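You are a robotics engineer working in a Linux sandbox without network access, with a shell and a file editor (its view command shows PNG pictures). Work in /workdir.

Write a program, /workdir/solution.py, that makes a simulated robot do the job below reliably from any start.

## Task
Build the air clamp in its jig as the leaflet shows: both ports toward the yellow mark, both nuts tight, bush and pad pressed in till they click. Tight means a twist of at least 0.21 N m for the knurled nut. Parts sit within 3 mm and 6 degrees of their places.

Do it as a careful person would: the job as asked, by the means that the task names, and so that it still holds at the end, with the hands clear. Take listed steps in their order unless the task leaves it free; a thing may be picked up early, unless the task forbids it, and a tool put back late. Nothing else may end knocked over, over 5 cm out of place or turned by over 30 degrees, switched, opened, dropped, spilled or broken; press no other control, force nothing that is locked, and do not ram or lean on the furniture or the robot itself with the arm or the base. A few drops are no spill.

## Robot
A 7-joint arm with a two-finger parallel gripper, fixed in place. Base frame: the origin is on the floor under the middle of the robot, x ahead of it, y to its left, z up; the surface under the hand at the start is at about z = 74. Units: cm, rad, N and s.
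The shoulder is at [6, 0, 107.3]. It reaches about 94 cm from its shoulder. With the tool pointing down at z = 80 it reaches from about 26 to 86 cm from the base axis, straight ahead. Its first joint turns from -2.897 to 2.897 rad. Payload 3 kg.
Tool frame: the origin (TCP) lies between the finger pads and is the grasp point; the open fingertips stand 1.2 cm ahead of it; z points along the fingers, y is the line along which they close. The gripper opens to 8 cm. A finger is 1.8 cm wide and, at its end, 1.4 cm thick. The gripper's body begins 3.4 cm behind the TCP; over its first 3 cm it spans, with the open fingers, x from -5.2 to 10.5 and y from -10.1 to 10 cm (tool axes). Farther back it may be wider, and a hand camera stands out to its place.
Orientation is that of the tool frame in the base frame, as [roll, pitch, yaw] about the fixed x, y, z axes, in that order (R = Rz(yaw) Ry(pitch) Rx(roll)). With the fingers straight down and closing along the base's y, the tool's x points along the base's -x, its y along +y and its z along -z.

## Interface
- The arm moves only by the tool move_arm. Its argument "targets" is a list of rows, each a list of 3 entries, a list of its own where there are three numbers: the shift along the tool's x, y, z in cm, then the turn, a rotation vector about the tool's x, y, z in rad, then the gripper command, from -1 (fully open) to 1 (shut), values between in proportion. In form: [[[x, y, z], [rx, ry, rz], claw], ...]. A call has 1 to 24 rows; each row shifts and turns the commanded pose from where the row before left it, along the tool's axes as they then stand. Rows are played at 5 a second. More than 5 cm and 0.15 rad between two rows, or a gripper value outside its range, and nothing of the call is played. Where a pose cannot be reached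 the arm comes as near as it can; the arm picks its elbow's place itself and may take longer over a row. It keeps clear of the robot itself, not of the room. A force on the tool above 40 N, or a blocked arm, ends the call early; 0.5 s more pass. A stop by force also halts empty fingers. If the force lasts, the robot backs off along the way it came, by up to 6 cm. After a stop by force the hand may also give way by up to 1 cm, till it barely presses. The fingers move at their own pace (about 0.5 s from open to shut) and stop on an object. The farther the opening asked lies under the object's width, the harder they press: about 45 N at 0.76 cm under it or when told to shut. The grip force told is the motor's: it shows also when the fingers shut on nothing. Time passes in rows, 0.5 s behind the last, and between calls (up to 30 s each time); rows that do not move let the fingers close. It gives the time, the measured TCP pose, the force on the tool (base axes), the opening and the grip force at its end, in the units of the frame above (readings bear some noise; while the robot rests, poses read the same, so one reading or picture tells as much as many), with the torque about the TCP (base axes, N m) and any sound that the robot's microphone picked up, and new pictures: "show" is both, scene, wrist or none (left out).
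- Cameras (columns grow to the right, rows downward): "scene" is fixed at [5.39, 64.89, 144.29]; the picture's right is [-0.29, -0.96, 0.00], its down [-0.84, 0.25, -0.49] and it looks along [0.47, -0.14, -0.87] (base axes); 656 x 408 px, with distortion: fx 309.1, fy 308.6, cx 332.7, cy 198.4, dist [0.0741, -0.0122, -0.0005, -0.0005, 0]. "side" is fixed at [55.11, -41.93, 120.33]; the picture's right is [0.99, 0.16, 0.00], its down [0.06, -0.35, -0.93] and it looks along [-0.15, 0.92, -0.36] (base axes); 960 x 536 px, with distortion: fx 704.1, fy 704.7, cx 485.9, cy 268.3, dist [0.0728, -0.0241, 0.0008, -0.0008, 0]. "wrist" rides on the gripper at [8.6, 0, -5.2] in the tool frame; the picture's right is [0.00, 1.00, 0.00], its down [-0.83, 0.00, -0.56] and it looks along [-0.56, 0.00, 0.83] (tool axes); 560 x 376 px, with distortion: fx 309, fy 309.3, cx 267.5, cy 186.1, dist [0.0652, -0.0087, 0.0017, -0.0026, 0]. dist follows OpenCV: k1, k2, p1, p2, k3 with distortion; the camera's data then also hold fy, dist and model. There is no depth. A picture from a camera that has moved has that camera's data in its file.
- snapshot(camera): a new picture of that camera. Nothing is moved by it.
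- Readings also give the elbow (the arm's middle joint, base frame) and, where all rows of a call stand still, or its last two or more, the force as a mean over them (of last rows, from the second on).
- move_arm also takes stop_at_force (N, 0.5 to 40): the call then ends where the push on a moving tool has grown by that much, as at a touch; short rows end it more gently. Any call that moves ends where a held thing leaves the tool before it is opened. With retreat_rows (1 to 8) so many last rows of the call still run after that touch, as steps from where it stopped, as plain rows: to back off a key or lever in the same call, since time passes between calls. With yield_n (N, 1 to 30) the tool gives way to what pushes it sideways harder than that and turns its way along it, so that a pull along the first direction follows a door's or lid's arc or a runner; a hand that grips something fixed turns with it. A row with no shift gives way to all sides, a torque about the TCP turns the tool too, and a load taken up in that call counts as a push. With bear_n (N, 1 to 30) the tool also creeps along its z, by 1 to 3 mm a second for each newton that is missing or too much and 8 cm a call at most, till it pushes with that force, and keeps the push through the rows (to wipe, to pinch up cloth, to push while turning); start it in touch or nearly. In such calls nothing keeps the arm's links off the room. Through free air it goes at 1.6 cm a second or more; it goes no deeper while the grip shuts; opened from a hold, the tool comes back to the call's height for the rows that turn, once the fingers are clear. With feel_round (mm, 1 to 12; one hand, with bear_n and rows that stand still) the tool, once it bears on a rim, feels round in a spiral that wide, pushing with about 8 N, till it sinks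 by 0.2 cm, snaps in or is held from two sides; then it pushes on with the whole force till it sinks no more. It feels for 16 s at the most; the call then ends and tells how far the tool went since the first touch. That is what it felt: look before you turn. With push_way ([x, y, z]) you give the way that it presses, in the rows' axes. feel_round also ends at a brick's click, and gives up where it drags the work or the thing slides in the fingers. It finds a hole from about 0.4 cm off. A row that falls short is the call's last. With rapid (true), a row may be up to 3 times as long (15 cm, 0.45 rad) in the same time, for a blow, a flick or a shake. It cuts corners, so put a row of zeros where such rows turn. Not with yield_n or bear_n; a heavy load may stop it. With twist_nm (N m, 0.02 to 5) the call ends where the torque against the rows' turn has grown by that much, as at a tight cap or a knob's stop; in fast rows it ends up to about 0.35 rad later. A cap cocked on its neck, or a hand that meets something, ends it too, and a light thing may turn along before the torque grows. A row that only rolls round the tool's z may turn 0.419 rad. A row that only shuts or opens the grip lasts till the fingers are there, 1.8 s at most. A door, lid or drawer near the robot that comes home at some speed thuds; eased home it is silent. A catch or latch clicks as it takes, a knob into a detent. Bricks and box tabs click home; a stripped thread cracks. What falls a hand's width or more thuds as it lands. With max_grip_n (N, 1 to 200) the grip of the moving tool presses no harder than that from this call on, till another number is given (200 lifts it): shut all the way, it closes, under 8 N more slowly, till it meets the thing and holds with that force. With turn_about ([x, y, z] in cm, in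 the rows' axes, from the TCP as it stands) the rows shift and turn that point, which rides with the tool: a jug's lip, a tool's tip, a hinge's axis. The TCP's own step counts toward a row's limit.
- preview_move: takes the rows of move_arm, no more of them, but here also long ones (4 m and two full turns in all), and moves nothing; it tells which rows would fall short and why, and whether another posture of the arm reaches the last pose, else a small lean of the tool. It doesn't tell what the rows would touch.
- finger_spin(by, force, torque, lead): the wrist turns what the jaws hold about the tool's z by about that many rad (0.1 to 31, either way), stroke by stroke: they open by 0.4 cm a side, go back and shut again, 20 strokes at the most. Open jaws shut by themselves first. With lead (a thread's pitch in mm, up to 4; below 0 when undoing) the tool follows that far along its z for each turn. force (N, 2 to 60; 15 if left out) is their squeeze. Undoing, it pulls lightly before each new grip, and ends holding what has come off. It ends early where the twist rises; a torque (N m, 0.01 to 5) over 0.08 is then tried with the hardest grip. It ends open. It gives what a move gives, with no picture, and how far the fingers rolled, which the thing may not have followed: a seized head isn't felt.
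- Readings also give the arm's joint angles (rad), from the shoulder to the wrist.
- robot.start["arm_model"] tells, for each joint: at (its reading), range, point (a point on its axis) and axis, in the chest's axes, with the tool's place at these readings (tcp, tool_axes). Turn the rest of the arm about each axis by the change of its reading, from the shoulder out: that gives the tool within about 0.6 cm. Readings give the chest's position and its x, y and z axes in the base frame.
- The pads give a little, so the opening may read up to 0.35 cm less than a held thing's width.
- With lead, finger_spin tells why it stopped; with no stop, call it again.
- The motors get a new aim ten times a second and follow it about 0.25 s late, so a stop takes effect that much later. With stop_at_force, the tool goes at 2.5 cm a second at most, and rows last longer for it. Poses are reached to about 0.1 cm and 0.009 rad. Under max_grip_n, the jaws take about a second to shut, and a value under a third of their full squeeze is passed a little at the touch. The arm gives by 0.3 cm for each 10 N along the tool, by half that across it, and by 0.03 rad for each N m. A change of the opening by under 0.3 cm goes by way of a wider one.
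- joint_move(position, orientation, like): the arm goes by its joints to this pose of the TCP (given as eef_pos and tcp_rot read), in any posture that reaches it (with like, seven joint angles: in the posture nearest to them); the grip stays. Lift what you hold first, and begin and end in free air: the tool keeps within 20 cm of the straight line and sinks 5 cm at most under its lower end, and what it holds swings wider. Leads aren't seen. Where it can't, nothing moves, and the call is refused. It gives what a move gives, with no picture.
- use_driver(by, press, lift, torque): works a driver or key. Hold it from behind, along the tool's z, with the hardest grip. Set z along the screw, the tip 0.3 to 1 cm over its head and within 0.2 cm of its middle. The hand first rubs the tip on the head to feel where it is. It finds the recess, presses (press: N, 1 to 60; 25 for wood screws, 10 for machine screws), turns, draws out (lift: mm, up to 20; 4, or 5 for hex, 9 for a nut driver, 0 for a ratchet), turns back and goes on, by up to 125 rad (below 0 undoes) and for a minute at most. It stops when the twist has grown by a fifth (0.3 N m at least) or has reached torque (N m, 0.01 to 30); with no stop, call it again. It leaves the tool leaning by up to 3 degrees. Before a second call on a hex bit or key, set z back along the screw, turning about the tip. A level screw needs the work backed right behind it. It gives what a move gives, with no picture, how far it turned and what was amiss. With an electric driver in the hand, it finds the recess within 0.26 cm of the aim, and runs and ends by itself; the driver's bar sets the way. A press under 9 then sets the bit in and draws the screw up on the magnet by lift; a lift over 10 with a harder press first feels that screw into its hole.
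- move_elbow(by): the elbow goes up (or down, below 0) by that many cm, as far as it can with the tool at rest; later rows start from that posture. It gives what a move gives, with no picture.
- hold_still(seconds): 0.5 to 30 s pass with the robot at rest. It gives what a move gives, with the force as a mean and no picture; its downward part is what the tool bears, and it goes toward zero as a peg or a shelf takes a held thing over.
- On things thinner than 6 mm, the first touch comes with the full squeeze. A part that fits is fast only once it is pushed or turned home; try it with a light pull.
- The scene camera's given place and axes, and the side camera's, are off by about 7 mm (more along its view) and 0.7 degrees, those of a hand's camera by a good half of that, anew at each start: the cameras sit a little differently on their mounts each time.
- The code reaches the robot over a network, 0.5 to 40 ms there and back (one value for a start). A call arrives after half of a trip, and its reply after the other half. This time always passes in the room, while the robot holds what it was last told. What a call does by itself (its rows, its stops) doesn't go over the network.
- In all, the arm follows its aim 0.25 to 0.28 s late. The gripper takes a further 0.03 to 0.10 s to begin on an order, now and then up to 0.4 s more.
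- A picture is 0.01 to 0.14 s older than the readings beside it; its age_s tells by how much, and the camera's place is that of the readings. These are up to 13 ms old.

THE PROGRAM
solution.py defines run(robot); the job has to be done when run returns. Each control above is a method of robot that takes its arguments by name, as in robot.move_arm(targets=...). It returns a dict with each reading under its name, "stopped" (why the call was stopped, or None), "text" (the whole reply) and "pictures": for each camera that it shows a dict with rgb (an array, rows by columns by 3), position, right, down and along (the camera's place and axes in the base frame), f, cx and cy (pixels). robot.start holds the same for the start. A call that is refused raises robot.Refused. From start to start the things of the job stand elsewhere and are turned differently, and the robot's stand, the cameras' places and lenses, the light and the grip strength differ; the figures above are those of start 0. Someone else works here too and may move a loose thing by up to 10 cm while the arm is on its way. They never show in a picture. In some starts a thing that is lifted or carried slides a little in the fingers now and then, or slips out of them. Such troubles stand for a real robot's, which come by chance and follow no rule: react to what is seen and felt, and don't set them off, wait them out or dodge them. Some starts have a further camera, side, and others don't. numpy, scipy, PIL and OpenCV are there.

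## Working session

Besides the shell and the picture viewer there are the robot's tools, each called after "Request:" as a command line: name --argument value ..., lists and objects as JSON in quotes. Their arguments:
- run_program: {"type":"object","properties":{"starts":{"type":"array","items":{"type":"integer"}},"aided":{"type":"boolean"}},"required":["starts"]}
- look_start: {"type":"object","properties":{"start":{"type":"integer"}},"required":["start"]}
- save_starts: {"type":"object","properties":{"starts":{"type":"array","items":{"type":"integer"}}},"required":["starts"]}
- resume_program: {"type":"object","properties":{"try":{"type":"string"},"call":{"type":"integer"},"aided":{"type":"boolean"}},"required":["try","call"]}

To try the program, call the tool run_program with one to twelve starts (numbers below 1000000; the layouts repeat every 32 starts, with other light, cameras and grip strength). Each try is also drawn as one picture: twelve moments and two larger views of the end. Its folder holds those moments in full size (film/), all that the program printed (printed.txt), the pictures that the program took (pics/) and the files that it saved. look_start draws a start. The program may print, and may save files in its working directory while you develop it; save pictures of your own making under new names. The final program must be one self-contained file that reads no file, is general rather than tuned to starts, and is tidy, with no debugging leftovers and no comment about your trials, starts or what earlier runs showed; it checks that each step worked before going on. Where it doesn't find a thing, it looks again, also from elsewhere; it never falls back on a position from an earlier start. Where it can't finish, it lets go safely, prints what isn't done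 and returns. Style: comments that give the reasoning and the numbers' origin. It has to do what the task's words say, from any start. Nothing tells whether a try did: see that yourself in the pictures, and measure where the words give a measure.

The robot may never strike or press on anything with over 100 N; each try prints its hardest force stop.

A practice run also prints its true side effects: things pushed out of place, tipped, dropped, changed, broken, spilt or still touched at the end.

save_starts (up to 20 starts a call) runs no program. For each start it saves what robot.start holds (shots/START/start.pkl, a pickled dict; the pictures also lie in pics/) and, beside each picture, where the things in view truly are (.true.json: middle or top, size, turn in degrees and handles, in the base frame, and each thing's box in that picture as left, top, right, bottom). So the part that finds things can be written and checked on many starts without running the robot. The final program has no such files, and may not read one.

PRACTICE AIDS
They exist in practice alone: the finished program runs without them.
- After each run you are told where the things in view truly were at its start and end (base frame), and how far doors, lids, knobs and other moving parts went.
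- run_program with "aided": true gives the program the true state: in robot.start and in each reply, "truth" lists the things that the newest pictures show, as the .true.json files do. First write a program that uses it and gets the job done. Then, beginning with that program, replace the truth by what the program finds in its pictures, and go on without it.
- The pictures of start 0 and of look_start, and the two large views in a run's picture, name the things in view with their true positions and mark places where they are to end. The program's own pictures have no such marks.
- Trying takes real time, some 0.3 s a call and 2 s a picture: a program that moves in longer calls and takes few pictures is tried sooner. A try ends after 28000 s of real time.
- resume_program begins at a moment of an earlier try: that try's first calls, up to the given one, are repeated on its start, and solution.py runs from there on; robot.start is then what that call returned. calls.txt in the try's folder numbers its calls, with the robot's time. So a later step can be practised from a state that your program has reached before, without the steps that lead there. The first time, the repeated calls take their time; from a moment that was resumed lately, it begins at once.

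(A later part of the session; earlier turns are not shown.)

```bash
cd /workdir; cat src/c_arm.py src/d_room.py src/e_plan.py
```

```text
# ----------------------------------------------------------------------------------------- arm

HEADING_RANGE = (-1.55, 3.3)    # heading less bearing that keeps joint 7 well within its range
SWIVELS = np.linspace(-0.5, 0.5, 5)          # of a raised elbow, about the line from shoulder to hand
SETTLE = 3                      # resting rows: the arm lags 0.3 s and a picture is 0.14 s old


def wrist_point(tool):
    """Where joints 5 and 6 meet: 20.7 behind the TCP and 8.8 toward the robot (from arm_model)."""
    z = tool.R[:, 2]
    outward = np.cross(polar(bearing(tool.p) + np.pi / 2), z)
    return tool.p - 20.7 * z + 8.8 * unit(outward)


def forearm_spheres(tool):
    """Middles of spheres that cover wrist and forearm, for each place that the elbow may take.

    The wrist lies on the elbow's side of the tool's axis, and the forearm bulges 8.2 along joint 6.
    The forearm's axis starts about 40.7 from the shoulder and 45 from the hand's hub (arm_model).
    """
    z = tool.R[:, 2]
    hub = tool.p - 20.7 * z
    span, out = np.linalg.norm(hub - SHOULDER), unit(hub - SHOULDER)
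    along, side = (span ** 2 + 40.7 ** 2 - 45.0 ** 2) / (2 * span), unit(np.cross(UP, out))
    aside = np.outer(np.cos(SWIVELS), np.cross(out, side)) + np.outer(np.sin(SWIVELS), side)
    elbows = SHOULDER + along * out + np.sqrt(max(40.7 ** 2 - along ** 2, 25.0)) * aside
    pins = unit(np.cross(z, elbows - hub))
    wrists = hub + 8.8 * np.cross(pins, z)
    back = unit(elbows - wrists)
    return np.vstack([hub, wrists, wrists + 8.2 * pins, wrists + 6.0 * pins + 11.0 * back, wrists + 22.0 * back])


def stretch(tool):
    """Shoulder to wrist; 71.9 with the arm straight (from arm_model)."""
    return float(np.linalg.norm(wrist_point(tool) - SHOULDER))


def pointing(tool):
    """The way that the fingers point: away from the shoulder, to the left of that, and up."""
    return turn_z(bearing(tool.p)).T @ tool.R[:, 2]


def twist_of(tool):
    """The heading relative to the bearing, on the branch that joint 7 allows."""
    middle = sum(HEADING_RANGE) / 2
    return middle + wrap(heading_of(tool.R) - bearing(tool.p) - middle)


class Arm:
    """Moves the tool to poses in the base frame. `aim` is the commanded pose, `tool` the measured."""

    def __init__(self, robot):
        self.robot, self.reading = robot, robot.start
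        self.mount = Mount(robot.start)
        self.aim, self.claw = self.tool, -1.0
        self.sounds = []
        self.stuck = False                           # a row has fallen short since the last unwinding

    @property
    def tool(self):
        return tool_pose(self.reading)

    @property
    def opening(self):
        return self.reading["opening"]

    @property
    def clicked(self):
        """Whether the last sound of a press fit was that of its going home."""
        return bool(self.sounds) and self.sounds[-1] != "pop"

    @property
    def leaning(self):
        """Whether a link of the arm touched something in the last call."""
        return "leant on" in self.reading.get("text", "")

    @property
    def flipped(self):
        """Whether joint 5 has turned the wrist over, as it does for a hand that points far out."""
        return abs(self.reading["joint angles"][4]) > np.pi / 2

    def play(self, poses, look=False, rest=0, **options):
        """Runs through the poses, a row each. Returns why it stopped early, or None."""
        poses = list(poses)
        poses += [poses[-1] if poses else self.aim] * max(rest, SETTLE * look)
        while poses:
            rows, first = [], self.aim
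            for pose in poses[:24]:
                step = self.aim.inverse() @ pose
                rows.append([step.p.tolist(), Rotation.from_matrix(step.R).as_rotvec().tolist(), self.claw])
                self.aim = Pose(pose.p, Rotation.from_matrix(pose.R).as_matrix())
            poses = poses[24:]
            if look and not poses:
                options["show"] = "wrist"
            self.reading = self.robot.move_arm(targets=rows, **options)
            heard = "".join(re.findall(r"heard:.*", self.reading["text"]))
            self.sounds += re.findall(r"snap|click|pop", heard)
            stopped, way = self.reading["stopped"], self.aim.p - first.p
            if "out of reach" in self.reading["text"]:
                stopped, self.stuck = stopped or "out of reach", True
            if stopped and "row's line" in stopped and way.any():      # the robot tells where its aim is now
                self.aim = Pose(first.p + way * ((self.tool.p - first.p) @ way) / (way @ way), self.aim.R)
            elif stopped:
                self.aim = self.tool
            if stopped:
                return stopped
        return None

    def reckon(self):
        """Rows are relative, so `aim` drifts on long ways. At rest in free air it is drawn to the tool."""
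        turn = Rotation.from_matrix(self.tool.R @ self.aim.R.T).as_rotvec()
        self.aim = self.aim.nudged(np.r_[0.7 * (self.tool.p - self.aim.p), 0.4 * turn])

    def raise_elbow(self):
        """The elbow stays where the last swing left it, maybe far out to a side; it belongs on top."""
        side = polar(bearing(self.tool.apply((0, 0, -20.7))) + np.pi / 2)
        if abs((self.reading["elbow"] - SHOULDER) @ side) > 7.0:     # 0.3 rad of swivel
            self.reading = self.robot.move_elbow(by=20.0)

    def unwind(self, height):
        """Goes by the joints into the plain posture: fingers down, elbow on top, joints 3 and 5 at zero."""
        direction = float(bearing(self.tool.p))
        for radius in (50.0, 58.0, 43.0):            # it may find no way to one of these
            with suppress(self.robot.Refused):
                self.reading = self.robot.joint_move(
                    position=(SHOULDER * (1, 1, 0) + polar(direction, radius) + UP * height).tolist(),
                    orientation=Rotation.from_matrix(tool_axes(direction)).as_euler("xyz").tolist(),
                    like=[direction, 0.0, 0.0, 2.2, 0.0, 1.2, 0.0])
                break
        self.aim, self.stuck = self.tool, False

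    def line(self, goal, step=3.0, start=None):
        """Poses along the straight way to the goal; rows stay within 5 cm and 0.15 rad."""
        start = start or self.aim
        turn = Rotation.from_matrix(goal.R @ start.R.T).as_rotvec()
        count = int(max(np.linalg.norm(goal.p - start.p) / step, np.linalg.norm(turn) / 0.12)) + 1
        return [start.nudged(np.r_[goal.p - start.p, turn] * k / count) for k in range(1, count + 1)]

    def swing(self, goal, start=None):
        """Poses round the shoulder to the goal, with the hand turning the way joint 7 can."""
        ends = []
        for pose in (start or self.aim, goal):
            lean = Rotation.from_matrix(tool_axes(heading_of(pose.R)).T @ pose.R).as_rotvec()
            ends.append(np.r_[bearing(pose.p), apart(pose.p, SHOULDER), pose.p[2], twist_of(pose), lean])
        a, b = ends
        way = np.hypot(np.linalg.norm(b[1:3] - a[1:3]), (b[0] - a[0]) * max(a[1], b[1]))
        turn = np.hypot(b[0] + b[3] - a[0] - a[3], np.linalg.norm(b[4:] - a[4:]))
        count = int(1.25 * max(way / 4.2, turn / 0.135)) + 1
        poses = []
        for k in range(1, count + 1):
            share = k / count
            s = a + (b - a) * (share - 0.2 * np.sin(2 * np.pi * share) / (2 * np.pi))   # eased ends
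            place = SHOULDER * (1, 1, 0) + polar(s[0], s[1]) + UP * s[2]
            poses.append(Pose(place, tool_axes(s[0] + s[3]) @ rotation(s[4:])))
        return poses

    def view(self, held=None):
        """A picture from where the arm rests, taken with the last move if that asked for one."""
        if "wrist" not in self.reading["pictures"] or self.reading["stopped"]:
            self.play([], look=True)
        return View(self.reading, self.mount, held)

    def set_opening(self, opening):
        """Takes effect with the next rows."""
        self.claw = float(np.clip(1.0 - opening / 4.0, -1.0, 1.0))

    def feel(self, goal, force, speed=2.5, **options):
        """Goes straight to the goal at `speed` cm/s; True if a touch of `force` ended that early.

        The last 5 mm go at 0.8 cm/s at most, so that a touch there is a soft one.
        """
        way = goal.p - self.aim.p
        poses = self.line(goal, min(speed, 0.8) / 5)
        if np.linalg.norm(way) > 0.7:
            near = goal.shifted(-0.5 * way / np.linalg.norm(way))
            poses = self.line(near, speed / 5) + self.line(goal, min(speed, 0.8) / 5, near)
        return bool(self.play(poses, stop_at_force=force, **options))

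    def roll(self, angle, step=0.4, **options):
        """Turns about the tool's z; positive is the way a nut goes on. Such rows may turn 0.419 rad."""
        count, start = int(abs(angle) / step) + 1, self.aim
        return self.play([start @ standing(0, 0, 0, angle * k / count) for k in range(1, count + 1)], **options)

    def trim(self, miss, within):
        """Friction leaves the arm up to 1 mm off its aim; the aim is set off till `miss()` is small."""
        for _ in range(5):
            if np.linalg.norm(miss()) < within or self.leaning:
                return
            self.play(self.line(self.aim.shifted(0.7 * miss())), rest=2)


# ---------------------------------------------------------------------------------------- room

def open_edges(view, parts, bench_z):
    """A view's edges at bench level, less those of the parts: a block may lie in line with a border."""
    places, normals, lengths = view.edges_on(bench_z)
    shown = view.clear(np.c_[places, np.full(len(places), bench_z + 0.15)], parts)
    return places[shown], normals[shown], lengths[shown]


def find_line(edges, origin, outward):
    """The nearest long straight edge, 12 to 60 cm from the origin in about that direction.

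    Returns a frame on it (y pointing outward) and the edge's points along it, or None.
    """
    (places, normals, lengths), bench_z = edges, origin[2]
    places, bins, best = places - origin[:2], np.arange(12.0, 60.0, 0.2), (0.0, None, None)
    for angle in outward + np.arange(-0.3, 0.3, 0.006):
        normal = polar(angle)[:2]
        aligned = np.abs(normals @ normal) > 0.98
        votes = np.convolve(np.histogram(places[aligned] @ normal, bins, weights=lengths[aligned])[0],
                            (1, 1, 1), "same")
        if votes.max() > best[0]:
            best = votes.max(), angle, bins[np.argmax(votes > 0.6 * votes.max())] + 0.2
    length, angle, distance = best
    if length < 12.0:
        return None
    frame = standing(*(origin + polar(angle, distance))[:2], bench_z, angle - np.pi / 2)
    local = frame.local(np.c_[places + origin[:2], np.full(len(places), bench_z)])
    on_line = (np.abs(local[:, 1]) < 0.4) & (np.abs(normals @ frame.R[:2, 1]) > 0.98)
    return frame, local[on_line, 0]


def sheet(frame, x0, x1, profile, radius):
    """Spheres covering the surface swept by a profile of (y, z) corners from x0 to x1."""
    section = np.vstack([np.linspace(a, b, int(np.hypot(*np.subtract(a, b)) / 1.5) + 2)
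                         for a, b in zip(profile, profile[1:])])
    points = np.array([(x, y, z) for x in np.linspace(x0, x1, int((x1 - x0) / 1.5) + 2) for y, z in section])
    return np.c_[frame.apply(points), np.full(len(points), radius)]


class Room:
    """The bench's borders and what stands on them: the leaflet behind, a cabinet at a side."""
    LEAFLET = (42.0, 19.3, 26.5)             # wide, leaning back, high
    CABINET = (1.7, 25.5)                    # its wall beyond the bench's edge, its top over the bench

    def __init__(self, views, jig, parts):
        self.z, self.borders, obstacles = jig.pose.p[2], [], [np.zeros((0, 4))]
        edges = [np.concatenate(column) for column in zip(*(open_edges(view, parts, self.z) for view in views))]
        for quarter in range(4):
            line = find_line(edges, jig.pose.p, jig.pose.yaw + quarter * np.pi / 2)
            if line is None:
                continue
            frame, along = line
            self.borders.append(frame)
            if quarter == 1:
                obstacles.append(self._leaflet(frame, along))
            elif quarter != 3:
                obstacles += self._cabinet(frame, views)
        self.spheres = np.vstack(obstacles)

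    def _leaflet(self, frame, along):
        """Covers every stretch of the leaflet's width that holds about all of the foot line."""
        width, depth, height = self.LEAFLET
        starts = np.arange(-60.0, 20.0, 0.5)
        held = ((along > starts[:, None]) & (along < starts[:, None] + width)).sum(1)
        likely = starts[held >= 0.98 * held.max()]
        return sheet(frame, likely.min(), likely.max() + width, [(0.0, 0.0), (depth, height)], 0.5)

    def _cabinet(self, frame, views):
        """A cabinet shows as blue just beyond the edge; its drawer handles stand 4 cm proud."""
        gap, height = self.CABINET
        along = np.arange(-45.0, 45.0)
        points = frame.apply(np.c_[along, np.full((len(along), 2), (2.5, 0.0))])
        blue = seen = 0
        for view in views:
            shown = view.clear(points)
            blue, seen = blue + shown * colours(view.sample(view.project(points)))["blue"], seen + shown
        there = along[blue > 0.5 * seen]
        if len(there) < 8:
            return []
        profile = [(gap, 0.0), (gap, height), (gap + 15.0, height)]
        return [sheet(frame, there.min() - 6.0, there.max() + 6.0, profile, 0.7)]

    def inset(self, points):
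        """How far inside the nearest border the points lie."""
        return np.min([-border.local(points)[..., 1] for border in self.borders]
                      + [np.full(np.shape(points)[:-1], 99.0)], axis=0)


# The hand in the tool's axes, from the given spans and from side pictures of it.
HAND = np.array([
    (-2.1, 2.1, -10.4, 10.4, -5.0, -PALM), (-2.7, 2.7, -10.4, 10.4, -7.0, -5.0),
    (-3.2, 3.2, -10.4, 10.4, -10.0, -7.0), (-5.2, -2.6, -1.5, 1.5, -7.8, -4.4),          # body, plug
    (7.3, 10.8, -1.3, 1.3, -7.5, -4.2), (3.0, 7.3, -1.3, 1.3, -10.0, -5.5),              # camera, stalk
    (-4.5, 4.5, -4.5, 4.5, -16.0, -10.0), (-3.0, 3.0, -10.0, 11.0, -16.0, -10.0)])       # flange, cable
HAND_CORNERS = np.array([(box[i], box[j], box[k]) for box in HAND for i in (0, 1) for j in (2, 3) for k in (4, 5)])
WRIST_RADIUS = 5.5


def box_gap(boxes, spheres):
    """Least distance between boxes and spheres (x, y, z, radius) in the same axes."""
    if not len(spheres):
        return np.inf
    boxes = np.asarray(boxes)[:, None]
    out = np.maximum(boxes[..., 0::2] - spheres[:, :3], spheres[:, :3] - boxes[..., 1::2])
    distance = np.linalg.norm(np.maximum(out, 0), axis=2) + np.minimum(out.max(2), 0)
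    return float((distance - spheres[:, 3]).min())


def spheres_in(frame, spheres, reach):
    local = np.c_[frame.local(spheres[:, :3]), spheres[:, 3]]
    return local[np.abs(local[:, :3]).max(1) < reach]


def tips_height(tool):
    return tool.apply([(-PAD_HALF, 0, TIP), (PAD_HALF, 0, TIP)])[:, 2].min()


def clearance(tool, opening, spheres, bench_z, own=None):
    """Least gap between hand or wrist and the obstacles. `own` is the part between the fingers."""
    every = spheres if own is None else np.vstack([spheres, own])
    links = forearm_spheres(tool)
    tall = every[every[:, 2] > links[:, 2].min() - WRIST_RADIUS - 3.0]
    if own is not None:     # the grip sets how low the fingertips go; only what is higher is in their way
        spheres = spheres[spheres[:, 2] > tips_height(tool)]
    return min(box_gap(finger_boxes(opening), spheres_in(tool, spheres, 10.0)),
               box_gap(HAND, spheres_in(tool, every, 18.0)),
               tool.apply(HAND_CORNERS)[:, 2].min() - bench_z,
               links[:, 2].min() - WRIST_RADIUS - bench_z,
               (np.linalg.norm(tall[:, None, :3] - links, axis=2) - tall[:, 3:]).min(initial=99) - WRIST_RADIUS)


# --------------------------------------------------------------------------------------- grips

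LEANS = (0.0, -0.15, 0.15, -0.3, 0.3, -0.45, 0.45, -0.6, 0.6)
TIGHT = 0.25                    # least clearance that is accepted


class Grip:
    """How a kind of part is held: across `width`, the fingertips `tips` above its underside.

    A round part is gripped on its axis from any side. A block is gripped at one of its `spots`
    along its length, with the hand at one of `turns` to it. `play` is the gap at each open finger.
    A part that has fallen over is gripped at `waist` along its axis.
    """

    def __init__(self, width, tips, play=0.6, leans=LEANS, spots=(0.0,), turns=None, waist=None):
        self.width, self.tips, self.play, self.waist = width, tips, play, waist
        self.leans, self.spots, self.turns = leans, spots, turns

    def tool(self, pose, spot, heading, lean):
        """A leaning finger reaches lowest with one corner, so the grip moves toward that corner."""
        R = tool_axes(heading, lean)
        anchor = np.array([PAD_HALF * np.clip(lean / 0.785, -1, 1), 0.0, TIP])
        rise = (PAD_HALF - abs(anchor[0])) * np.sin(abs(lean))
        return Pose(pose.apply((spot, 0.0, self.tips + rise)) - R @ anchor, R)

    def ways(self, pose):
        """Each way to hold the part: what stays the same while it is carried, the tool, a cost."""
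        for lean in self.leans:
            for spot in self.spots:
                if self.turns is None:
                    for heading in pose.yaw + np.arange(36) * np.pi / 18:
                        yield lean, self.tool(pose, spot, heading, lean), 0.8 * abs(lean)
                for turn, cost in self.turns or ():
                    yield ((lean, spot, turn), self.tool(pose, spot, pose.yaw + turn, lean),
                           cost + 0.8 * abs(lean))


GRIPS = {
    # The body cannot be reached between the tie rods, so the block is lifted by one of them;
    # closing along the line of the rods lets the pads, not friction, bear its overhang.
    "rear block": Grip(0.76, 10.4, 0.8, LEANS[:7], (-TIE, TIE),
                       [(side + off, abs(off)) for side in (-np.pi / 2, np.pi / 2) for off in (0, -0.4, 0.4)]),
    # 3 cm off the middle the fingers miss the port and the hand's body misses the piston rod.
    "front block": Grip(4.96, 0.8, 0.6, LEANS, (-3.1, 3.1), [(0.0, 0.0), (np.pi, 0.0)]),
    # Only a hand that leans far gets down between the tie rods.
    "ring": Grip(3.0, 0.12, 0.5, LEANS + (-0.85,), waist=0.4),
    "barrel": Grip(4.66, 6.3, waist=6.0),
    "piston": Grip(1.16, 9.8, 0.8, waist=5.0),
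    "spacer": Grip(2.4, 0.9, waist=1.3),
    "bush": Grip(2.64, 1.65, waist=1.85),
    "washer": Grip(2.3, 0.07, 0.5, waist=0.2),
    "nut": Grip(2.96, 1.1, 0.5, waist=1.35),         # the fingertips stay above the jig's plate and the bush
    "pad": Grip(2.6, 0.6, waist=1.3),
}


def reachable(tool, sideways=0.47):
    """Within the arm's stretch, off the robot's own body, and with the wrist joints mid-range."""
    outward, aside, _ = pointing(tool)
    spare = 0.3 * (outward > 0.6)                    # pointing far out, joint 5 takes over part of the turn
    return (stretch(tool) < 71.0 and apart(wrist_point(tool), SHOULDER) > 22.0 and abs(aside) < sideways
            and HEADING_RANGE[0] <= twist_of(tool) <= HEADING_RANGE[1] + spare)


def worth(gap):
    """Half a cm of clearance covers the errors; more is welcome but counts for little."""
    return np.interp(gap, (0.0, 0.5, 2.0), (0.0, 0.6, 0.85))


def grip_options(part, pose, play, spheres, bench_z):
    """For the part standing at `pose`: the best tool pose for each way of holding it, with a merit."""
    grip, own, options = GRIPS[part.kind], part.spheres(pose), {}
    spheres = spheres[np.hypot(*(spheres[:, :2] - pose.p[:2]).T) < 48.0]
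    for key, tool, cost in grip.ways(pose):
        cost += 0.03 * abs(twist_of(tool) - sum(HEADING_RANGE) / 2)
        if not reachable(tool) or (key in options and options[key][0] >= worth(np.inf) - cost):
            continue
        gap = clearance(tool, grip.width + 2 * play, spheres, bench_z, own)
        merit = worth(gap) - cost
        if gap > TIGHT and (key not in options or merit > options[key][0]):
            options[key] = merit, tool
    return options


def pairings(take, put):
    """The ways of holding that suit both ends of a carry, best first: (merit, take pose, put pose)."""
    pairs = [(min(take[key][0], put[key][0]) + 0.2 * max(take[key][0], put[key][0]), take[key][1], put[key][1])
             for key in take if key in put]
    return sorted(pairs, key=lambda pair: -pair[0])


def cross_grips(part, spheres, bench_z):
    """Tool poses, with merits, that take a fallen round part across its axis at all kinds of lean."""
    grip, own, options = GRIPS[part.kind], part.spheres(), {}
    sides = 36 if part.pose.tilt > OVER - 0.1 else 2
    for side, lean in product(range(sides), (-0.88, -0.6, -0.3, 0.0, 0.25, 0.46)):   # the ends: just off the bench
        R = tool_axes(part.azimuth + 2 * np.pi * side / sides, lean)
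        for ahead in (0.55, 0.95):                   # in the pads' front half, or beside a step at their very end
            tool = Pose(part.pose.apply(UP * grip.waist) - ahead * R[:, 2], R)
            tool = tool.shifted(UP * max(part.floor + 0.1 - tips_height(tool), 0.0))
            gap = clearance(tool, grip.width + 2 * grip.play, spheres, bench_z, own) if reachable(tool) else 0.0
            if gap > TIGHT:
                options[side, lean] = worth(gap) - ahead, tool
                break
    return options


def landing(part, holds, places, spheres, bench_z):
    """The best way to put a part down, as near upright as it will go: (hold, its pose, tool).

    `holds` are poses of the part in the hand, with merits. Leaning the hand the other way tips the part
    by up to 1.3 rad at bench level, and one let go within 0.33 rad of a rest drops into that.
    """
    ways = []
    for (merit, hold), lean in product(holds, np.arange(-1.2, 0.5, 0.04)):
        tilt = Pose(R=tool_axes(0.0, lean) @ hold.R).tilt
        rest = min(RESTS.get(part.kind, (0,)), key=lambda rest: abs(rest - tilt))
        if abs(rest - tilt) < 0.33:
            ways.append((rest + 2 * abs(rest - tilt) - 0.4 * merit, hold, lean))
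    for _, hold, lean in sorted(ways, key=lambda way: way[0]):
        # Not a twist of half a turn: a hand that lies low and points straight out brings joint 5 to its end.
        for twist, place in product((0.0, 0.5, -0.5, 1.0, -1.0, 1.6, 2.2, 2.7), places):
            pose = part.shape.laid(place, tool_axes(bearing(place) + twist, lean) @ hold.R)
            tool = pose @ hold.inverse()
            drop = UP * max(bench_z + 0.05 - tips_height(tool), 0.0)             # the fingertips may get there first
            tool = tool.shifted(drop)
            if drop[2] > 0.9 or tool.apply(HAND_CORNERS)[:, 2].min() < bench_z + TIGHT:
                break
            own = part.spheres(pose.shifted(drop))
            if reachable(tool, 1.0) and clearance(tool, 8.0, spheres, bench_z, own) > TIGHT:
                return hold, pose.shifted(drop), tool
    raise Trouble("there is no way to put the " + part.kind + " down")
```

```bash
cd /workdir; cat src/f_job.py
```

```text
# ------------------------------------------------------------------------------------ handling

KINDS = ["rear block", "front block", "barrel", "piston", "ring", "ring", "spacer", "bush", "nut", "nut",
         "pad", "holder"]
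CLEAR_Z = 30.0                  # over the bench: the fingers then pass over leaflet and cabinet
PEGS, PEG_SEAT = (-2.2, 2.2), 1.8            # where the washers lie on their holder


class Worker:
    """Knows where the parts are; fetches, carries and puts them down."""

    def __init__(self, robot):
        self.robot, self.arm = robot, Arm(robot)
        self.bench_z, self.room, self.jig, self.held = BENCH_Z, None, None, None
        self.parts, self.wanted = [], list(KINDS)

    def loose(self, kind):
        return [part for part in self.parts if part.kind == kind and not part.fitted]

    def missing(self):
        kinds = list(self.wanted)
        for part in self.parts:
            if part.kind in kinds:
                kinds.remove(part.kind)
        return kinds

    # ---- looking

    def look(self):
        return self.arm.view(self.held)

    def look_from(self, tool):
        """For views from high up; one that falls a little short does as well."""
        self.straighten(tool)
        stopped = self.arm.play(self.arm.swing(tool), look=True)
        if stopped and not self.arm.stuck:
            raise Trouble("stopped while looking round: " + stopped)
        self.arm.reckon()
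        return self.look()

    def over(self, direction, radius, height=33.0):
        """Tipped back by 0.3 rad, the camera looks nearly straight down."""
        place = SHOULDER * (1, 1, 0) + polar(direction, radius) + UP * (self.bench_z + height)
        return Pose(place, tool_axes(direction, -0.3))

    def aimed_at(self, point, twist, lean, distance):
        R = tool_axes(bearing(point) + twist, lean)
        camera = Pose(R=R) @ self.arm.mount.pose
        return Pose(point - distance * camera.R[:, 2] - camera.p, R)

    def overview(self, shift=0.0):
        """Seven overlapping views of the bench round the jig; `shift` gives other standpoints."""
        middle = bearing(self.jig.pose.p) + 0.15 * shift
        return [self.look_from(self.over(middle + turn, radius - 5 * abs(shift))) for turn, radius in
                ((-0.5, 46), (0, 44), (0.5, 46), (0.45, 66), (0.15, 66), (-0.15, 66), (-0.45, 66))]

    def rise(self, height):
        aim = self.arm.aim
        self.arm.play(self.arm.line(aim.shifted(UP * max(self.bench_z + height - aim.p[2], 0.0)), 2.5))

    def survey(self):
        """Finds the jig, calibrates the camera on it, then finds the parts and the bench's borders."""
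        self.rise(36.0)
        start = bearing(self.arm.tool.p)
        for radius, turn in [(r, t) for r in (52, 64, 42) for t in (0.0, 0.5, -0.5, 1.0, -1.0, 1.5, -1.5)]:
            self.jig = find_jig(self.look_from(self.over(start + turn, radius, 36.0)), self.bench_z)
            if self.jig:
                break
        else:
            raise Trouble("the jig was not found")
        self.jig.fitted, self.parts = True, [self.jig]
        views = self.overview()
        # Seen with the hand turned all ways, the jig shows up the error of the camera's mount.
        close = [self.look_from(self.aimed_at(self.jig.pose.p + UP, *how)) for how in
                 ((-1.3, 0.0, 29), (0, -0.35, 26), (1.5, -0.1, 28), (3.0, -0.5, 26), (2.6, 0.05, 30))]
        fit([self.jig], close, freedom=(1, 1, 0.1, 0, 0, 0.2), search=16, radii=(4, 3, 3, 2, 1.5),
            mount_freedom=(0.4,) * 3 + (0.012,) * 3)
        views += close
        for _ in range(3):
            self.find_missing(views)
            fit(self.parts, views, self.parts, freedom=(1, 1, 0.05, 0, 0, 0.2), search=0, radii=(2, 2, 1.5, 1.5),
                mount_freedom=(0.2,) * 3 + (0.006,) * 3)
            self.parts = [part for part in self.parts if part.fitted or support(part, views, self.parts)[0] > 0.62]
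            if not self.missing():
                break
        self.bench_z = float(np.median([part.pose.p[2] for part in self.parts]))
        for part in self.parts:
            part.pose.p[2] = self.bench_z
        self.room = Room(views, self.jig, self.parts)
        if self.missing():
            self.search()
        self.wanted += ["washer"] * len(PEGS)
        self.parts += [Part("washer", Pose(), peg) for peg in PEGS]
        self.follow_holder()

    def find_missing(self, views):
        self.parts += find_parts(self.missing(), views, Plan(self.jig.pose.p, 50.0, 0.15), self.bench_z, self.parts)

    def follow_holder(self):
        """Black on black, the washers hardly show; they are where their holder's pegs are."""
        for part in self.loose("washer"):
            if part.peg:
                part.pose = self.loose("holder")[0].pose @ standing(part.peg, 0, PEG_SEAT)

    def check_pegs(self):
        """A washer may have dropped back onto a peg."""
        holder = self.loose("holder")[0]
        views = self.views_of(holder.middle, 21.0)
        fit([holder], views, self.parts)
        for peg in set(PEGS) - {part.peg for part in self.parts}:
            if "washer" in self.missing() and covered(holder.pose.apply((peg, 0, PEG_SEAT)), views):
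                self.parts.append(Part("washer", Pose(), peg))

    def gone(self, part, views):
        """Whether a loose part's place is in plain view, and the part is not there."""
        if part.fitted or part.held or part.peg:
            return False
        score, seen = support(part, views, self.parts)
        return seen > 0.7 and score < 0.3

    def floors(self):
        """The bench and the other level faces that a dropped part may lie on: (height, test for points)."""
        def over(part):
            return lambda points: (np.abs(part.pose.local(points)[..., :2]) < FACES[part.kind][:2]).all(-1)

        return [(self.bench_z, lambda points: self.room.inset(points) > 0.6)] + [
            (part.pose.p[2] + FACES[part.kind][2], over(part))
            for part in self.parts if part.kind in FACES and part.pose.tilt < ASKEW]

    def views_of(self, point, nearest):
        """Views of a point from three sides, each from as near as the hand has room."""
        spheres, views = self.obstacles(), []
        for twist in (-1.0, 0.9, 2.8):
            tools = (self.aimed_at(point, twist, lean, distance)
                     for distance in np.arange(nearest, 50.0, 3.0) for lean in (0.0, -0.3, 0.3))
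            tool = next((t for t in tools if reachable(t) and clearance(t, 8.0, spheres, self.bench_z) > 2.0), None)
            if tool:
                with suppress(Mishap):
                    self.travel(tool, 8.0)
                views.append(self.look())
        return views

    def examine(self, guess):
        """Finds out from close by whether a round part is about there, and how it lies."""
        self.parts.append(guess)                     # the hand has to keep off it
        views = self.views_of(guess.middle, 20.0 + guess.shape.reach)
        self.parts.remove(guess)
        plan = Plan(guess.middle, 3.0 + guess.shape.reach, 0.15)
        part = recognise(guess, stray_places(guess.kind, views, plan, self.floors(), self.parts)[:2], views, self.parts)
        if part:
            self.parts.append(part)
        return part

    def search(self, near=None):
        """Looks for what has been moved or dropped: round `near`, all over the bench, on the jig, and again."""
        plan, tried = Plan(self.jig.pose.p, 50.0, 0.15), []
        self.rise(CLEAR_Z)
        for shift in (None, 0.0, "jig", 1.0, -1.0)[near is None:]:
            if shift is None:
                radius = np.clip(apart(near, SHOULDER) - 6.0, 38.0, 66.0)
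                views = [self.look_from(self.over(bearing(near) + side / radius, radius - back, CLEAR_Z))
                         for side, back in ((-11.0, 0.0), (0.0, 6.0), (11.0, 0.0))]
            else:
                views = self.views_of(self.jig.pose.p + UP * 5.0, 30.0) if shift == "jig" else self.overview(shift)
            self.parts = [part for part in self.parts if not self.gone(part, views)]
            self.parts += find_parts([kind for kind in self.missing() if kind not in RESTS], views, plan,
                                     self.bench_z, self.parts)
            if "washer" in self.missing() and self.loose("holder") and shift in (None, 0.0):
                self.check_pegs()
            for kind in set(self.missing()) & set(RESTS):
                guesses = find_parts([kind], views, plan, self.bench_z, self.parts)
                guesses += [Part(kind, Pose(place)) for place in stray_places(kind, views, plan, self.floors(), self.parts)]
                fresh = (guess for guess in guesses if kind in self.missing()
                         and all(apart(guess.pose.p, place) > 1.5 for other, place in tried if other == kind))
                for guess in islice(fresh, 3):
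                    tried.append((kind, guess.pose.p))
                    self.examine(guess)
            self.rise(CLEAR_Z)
            if not self.missing():
                return self.follow_holder()
        raise Trouble("not found: " + ", ".join(self.missing()))

    # ---- moving

    def obstacles(self, without=(), extra=()):
        """Spheres on everything that stands. The hand comes from above, so it cannot go under an overhang."""
        found = [self.room.spheres]
        for part in [*self.parts, *extra]:
            if not part.held and part not in without:
                drops = np.arange(0.0, max(part.floor - self.bench_z, 0.1), 2.5)
                found += [part.spheres(part.pose.shifted(-UP * drop)) for drop in drops]
        return np.vstack(found)

    def straighten(self, goal):
        """From a joint's end or a flipped wrist, rows may not find the way back; a joint move does."""
        arm = self.arm
        if arm.stuck or (arm.flipped and pointing(goal)[0] < 0.4):
            self.rise(CLEAR_Z + 5.0)                 # it may sink by 5 cm on the way
            arm.unwind(self.bench_z + CLEAR_Z + 5.0)

    def route(self, goal):
        """The pose to rise to, and the swing from there to over the goal: as low as hand and load can pass."""
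        aim, spheres = self.arm.aim, self.obstacles()

        def free(tool):
            gap = clearance(tool, 8.0, spheres, self.bench_z)
            if self.held:
                shape = self.held.shape
                body = np.c_[shape.low, shape.high].reshape(1, 6)
                gap = min(gap, box_gap(body, spheres_in(tool @ self.held.pose, spheres, 20.0)))
            return gap > 1.8

        z = max(min(aim.p[2], self.bench_z + 20.0), goal.p[2])
        while True:
            start = Pose([*aim.p[:2], max(z, aim.p[2])], aim.R)
            across = self.arm.swing(Pose([*goal.p[:2], z], goal.R), start)
            if z >= self.bench_z + CLEAR_Z or all(map(free, across)):
                return start, across
            z += 2.0

    def travel(self, goal, opening=None):
        """Up, round and down to the goal; a second time, from the plain posture, if the arm gets stuck."""
        arm = self.arm
        for _ in range(2):
            self.straighten(goal)
            start, across = self.route(goal)
            stopped = arm.play(arm.line(start, 2.5), rest=1)
            if opening:                              # only now: lower down the fingers may lack the room
                arm.set_opening(opening)
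            stopped = stopped or arm.play(across, rest=1)
            if not stopped:
                arm.raise_elbow()
                stopped = arm.play(arm.line(goal, 1.6), look=True)
            if not arm.stuck:
                break
        if stopped or arm.leaning:
            raise Mishap("stopped on the way: " + (stopped or "the arm touched something"))
        arm.reckon()

    # ---- taking

    def options(self, part, pose, play=None, without=(), extra=()):
        spheres = self.obstacles([part, *without], extra)
        if pose.tilt > ASKEW:
            return cross_grips(part, spheres, self.bench_z)
        return grip_options(part, pose, play or GRIPS[part.kind].play, spheres, self.bench_z)

    def movable(self):
        return [part for part in self.parts if part.kind in GRIPS and not part.fitted and part.pose.tilt < ASKEW]

    def make_room(self, part, pose, play=None):
        """The ways to hold the part at `pose`; loose parts that leave it none are first moved aside."""
        options = self.options(part, pose, play)
        if options:
            return options
        movable = [other for other in self.movable() if other is not part]
        tools = [tool for _, tool in sorted(self.options(part, pose, play, movable).values(), key=lambda o: -o[0])]
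        if not tools:
            raise Trouble("there is no room for the hand at the " + part.kind)

        def gap(tool, other, there):
            return clearance(tool, GRIPS[part.kind].width + 1.6, other.spheres(there), -np.inf)

        tool = min(tools, key=lambda tool: sum(gap(tool, other, other.pose) < 0.5 for other in movable))
        for other in movable:
            if gap(tool, other, other.pose) < 0.5:
                self.restage(other, lambda there, _: gap(tool, other, there) > 2.5)
        return self.options(part, pose, play)

    def restage(self, part, suits):
        """Carries a part to the roomiest place for which suits(pose, ways to hold it there) holds."""
        take = self.options(part, part.pose)
        turns = (0.0,) if GRIPS[part.kind].turns is None else (0.0, np.pi, np.pi / 2, -np.pi / 2)
        for place, turn in product(self.free_places(part)[:40], turns):
            pose = standing(*place, bearing(place) + turn)
            there = self.options(part, pose)
            pairs = pairings(take, there)
            if pairs and suits(pose, there):
                self.pick(part, pairs[0][1])
                return self.set_down(pose, pairs[0][2])
        raise Trouble("there is no place to put the " + part.kind)

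    def stand_up(self, part):
        """Tips a fallen part toward upright; one that lies upside down needs this twice."""
        holds = [(merit, tool.inverse() @ part.pose) for merit, tool in self.make_room(part, part.pose).values()]
        hold, pose, tool = landing(part, holds, self.free_places(part)[:12], self.obstacles([part]), self.bench_z)
        self.pick(part, part.pose @ hold.inverse())
        self.set_down(pose, tool)
        self.settle(part)

    def settle(self, part):
        """A round part that was let go askew is looked at anew: it may have dropped either way, or rolled."""
        if part.kind in RESTS:
            self.parts.remove(part)
            tilt = min(RESTS[part.kind], key=lambda rest: abs(rest - part.pose.tilt))
            if not self.examine(resting(part.kind, np.r_[part.middle[:2], self.bench_z], tilt, part.azimuth)):
                self.search(part.pose.p)

    def fetch(self, kind, put):
        """Takes a loose part in one of the ways that `put` offers; returns the tool pose for putting it.

        Where no way of holding it suits both places, it is first set down somewhere roomier.
        """
        for _ in range(3):
            takes = [(part, self.options(part, part.pose)) for part in self.loose(kind)]
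            choices = [(*pair, part) for part, take in takes for pair in pairings(take, put)[:1]]
            if choices:
                _, take, tool, part = max(choices, key=lambda choice: choice[0])
                self.pick(part, take)
                return tool
            part, take = max(takes, key=lambda entry: len(entry[1]))
            if take:
                self.restage(part, lambda _, there: any(there[key][0] > put[key][0] - 0.3 for key in put if key in there))
            else:
                self.make_room(part, part.pose)
        raise Trouble("there is no way to carry the " + kind)

    def free_places(self, part):
        """Places on the bench in easy reach and well inside its borders, the roomiest first."""
        spheres, middle = self.obstacles([part]), bearing(self.jig.pose.p)
        places = [SHOULDER * (1, 1, 0) + polar(middle + turn, radius) + UP * self.bench_z
                  for turn in np.arange(-0.6, 0.61, 0.08) for radius in range(42, 70, 4)]
        room = [min(np.hypot(*(spheres[:, :2] - place[:2]).T).min(), self.room.inset(place) - 2.0, 12.0)
                - 0.03 * apart(place, part.world(self.arm.tool).p) for place in places]
        return [places[k] for k in np.argsort(room)[::-1]]

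    def locate(self, part, views, search):
        """Refits a part that is about to be taken, and makes sure that it is there."""
        shown = self.loose("holder")[0] if part.peg else part
        fit([shown], views, self.parts, search=search)
        if support(shown, views[-1:], self.parts)[0] < 0.35:
            self.parts.remove(shown)
            raise Mishap("the " + shown.kind + " is not where it was")
        self.follow_holder()

    def pick(self, part, tool):
        arm, grip = self.arm, GRIPS[part.kind]
        offset = part.pose.inverse() @ tool.shifted(-0.22 * UP * bool(part.peg))     # room for a deeper grip
        self.travel(tool.shifted(UP * 7.0), grip.width + 2 * grip.play)
        views = [self.look()]
        self.locate(part, views, 10)
        goal = part.pose @ offset
        if arm.feel(goal, 6.0, look=True) or arm.leaning:
            if arm.tool.p[2] > goal.p[2] + 0.3 or arm.leaning:
                raise Mishap("the arm touched something on its way to the " + part.kind)
            offset = part.pose.inverse() @ Pose([*goal.p[:2], arm.tool.p[2] + 0.05], goal.R)
        views.append(self.look())
        self.locate(part, views, 0)
        arm.trim(lambda: (part.pose @ offset).p - arm.tool.p, 0.1)
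        arm.claw = 1.0
        arm.play([], rest=3)
        if not -0.45 < arm.opening - grip.width < 0.2:
            arm.set_opening(grip.width + 2 * grip.play)
            arm.play([], rest=3)
            self.parts.remove(part)
            raise Mishap("the fingers missed the " + part.kind)
        part.pose, part.held, part.peg, self.held = arm.tool.inverse() @ part.pose, True, None, part
        arm.play(arm.line(arm.aim.shifted(UP * 3.0), 1.0), look=True)
        self.measure_held(self.look())

    def holding(self):
        return self.arm.opening > GRIPS[self.held.kind].width - 0.6

    def measure_held(self, view):
        """One picture tells little of depth and tilt, so these are kept unless the part has plainly slid."""
        part, before = self.held, self.held.pose
        if not self.holding():
            raise Mishap("the " + part.kind + " slipped out")
        fit([part], [view], self.parts, (0.3, 0.3, 0.3, 0.1, 0.1, 0.02), search=16)
        slid, score = part.pose, support(part, [view], self.parts)[0]
        part.pose = before
        fit([part], [view], self.parts, (0.1, 0.1, 0, 0.01, 0.01, 0.01), search=8)
        gain = score - support(part, [view], self.parts)[0]
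        if gain > (-0.03 if abs(before.local(slid.p)[2]) > 0.25 else 0.15):
            part.pose = slid
        view.carried = [Part(part.kind, part.world(view.tool))]
        if (before.inverse() @ part.pose).tilt > 0.1:
            raise Mishap("the " + part.kind + " has tipped in the fingers")

    # ---- putting

    def tool_for(self, pose, planned):
        """The tool pose near the planned one that brings the held part to this pose."""
        part = self.held
        if GRIPS[part.kind].turns is None:           # a round part may be turned any way
            axis = (planned @ part.pose).R[:, 2]
            pose = Pose(pose.p, rotation(np.cross(axis, pose.R[:, 2])) @ (planned @ part.pose).R)
        return pose @ part.pose.inverse()

    def height(self):
        return self.held.world(self.arm.tool).p[2]

    def lower(self, z, force=6.0, speed=1.2):
        """Lowers the held part by feel until its underside is at z; True if it touched before."""
        return self.arm.feel(self.arm.aim.shifted(UP * (z - self.height())), force, speed, rest=2)

    def let_go(self, pose, play=0.3):
        """Takes the load off the part, opens the fingers and rises; the part is then at about `pose`."""
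        arm, part = self.arm, self.held
        if arm.aim.p[2] < arm.tool.p[2] - 0.12:
            arm.play([Pose([*arm.aim.p[:2], arm.tool.p[2]], arm.aim.R)], rest=1)
        arm.set_opening(GRIPS[part.kind].width + 2 * play)
        arm.play([], rest=2)
        part.pose, part.held, self.held = pose, False, None
        if arm.feel(arm.aim.shifted(UP * 5.0), 10.0, look=True):
            raise Mishap("the hand caught on something as it left the " + part.kind)

    def set_down(self, pose, planned):
        """Puts the held part on the bench."""
        self.travel(self.tool_for(pose.shifted(UP * 2.0), planned))
        self.measure_held(self.look())
        sink = tips_height(self.arm.tool) - self.bench_z         # the fingertips may reach below the part
        self.lower(max(pose.p[2] - 0.4, self.height() - sink), 4.0)
        self.let_go(Pose([*self.held.world(self.arm.tool).p[:2], pose.p[2]], pose.R), 0.5)

    def empty_hand(self):
        """Puts down what the hand still holds; what has slipped out counts as missing."""
        arm, part = self.arm, self.held
        arm.play([], rest=3)
        if part and self.holding():
            _, pose, tool = landing(part, [(0.0, part.pose)], self.free_places(part)[:12], self.obstacles(), self.bench_z)
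            self.set_down(pose, tool)
            self.settle(part)
        elif part:
            self.parts.remove(part)
            self.held = None

    def recover(self):
        """After a mishap: empties the hand, finds out anew where things are and stands up what has fallen."""
        near = self.arm.tool.p
        self.empty_hand()
        self.search(near)
        for _ in range(6):
            fallen = [part for part in self.parts if part.pose.tilt > ASKEW]
            if not fallen:
                return
            self.stand_up(fallen[0])
        raise Trouble("a fallen part does not stay upright")
```

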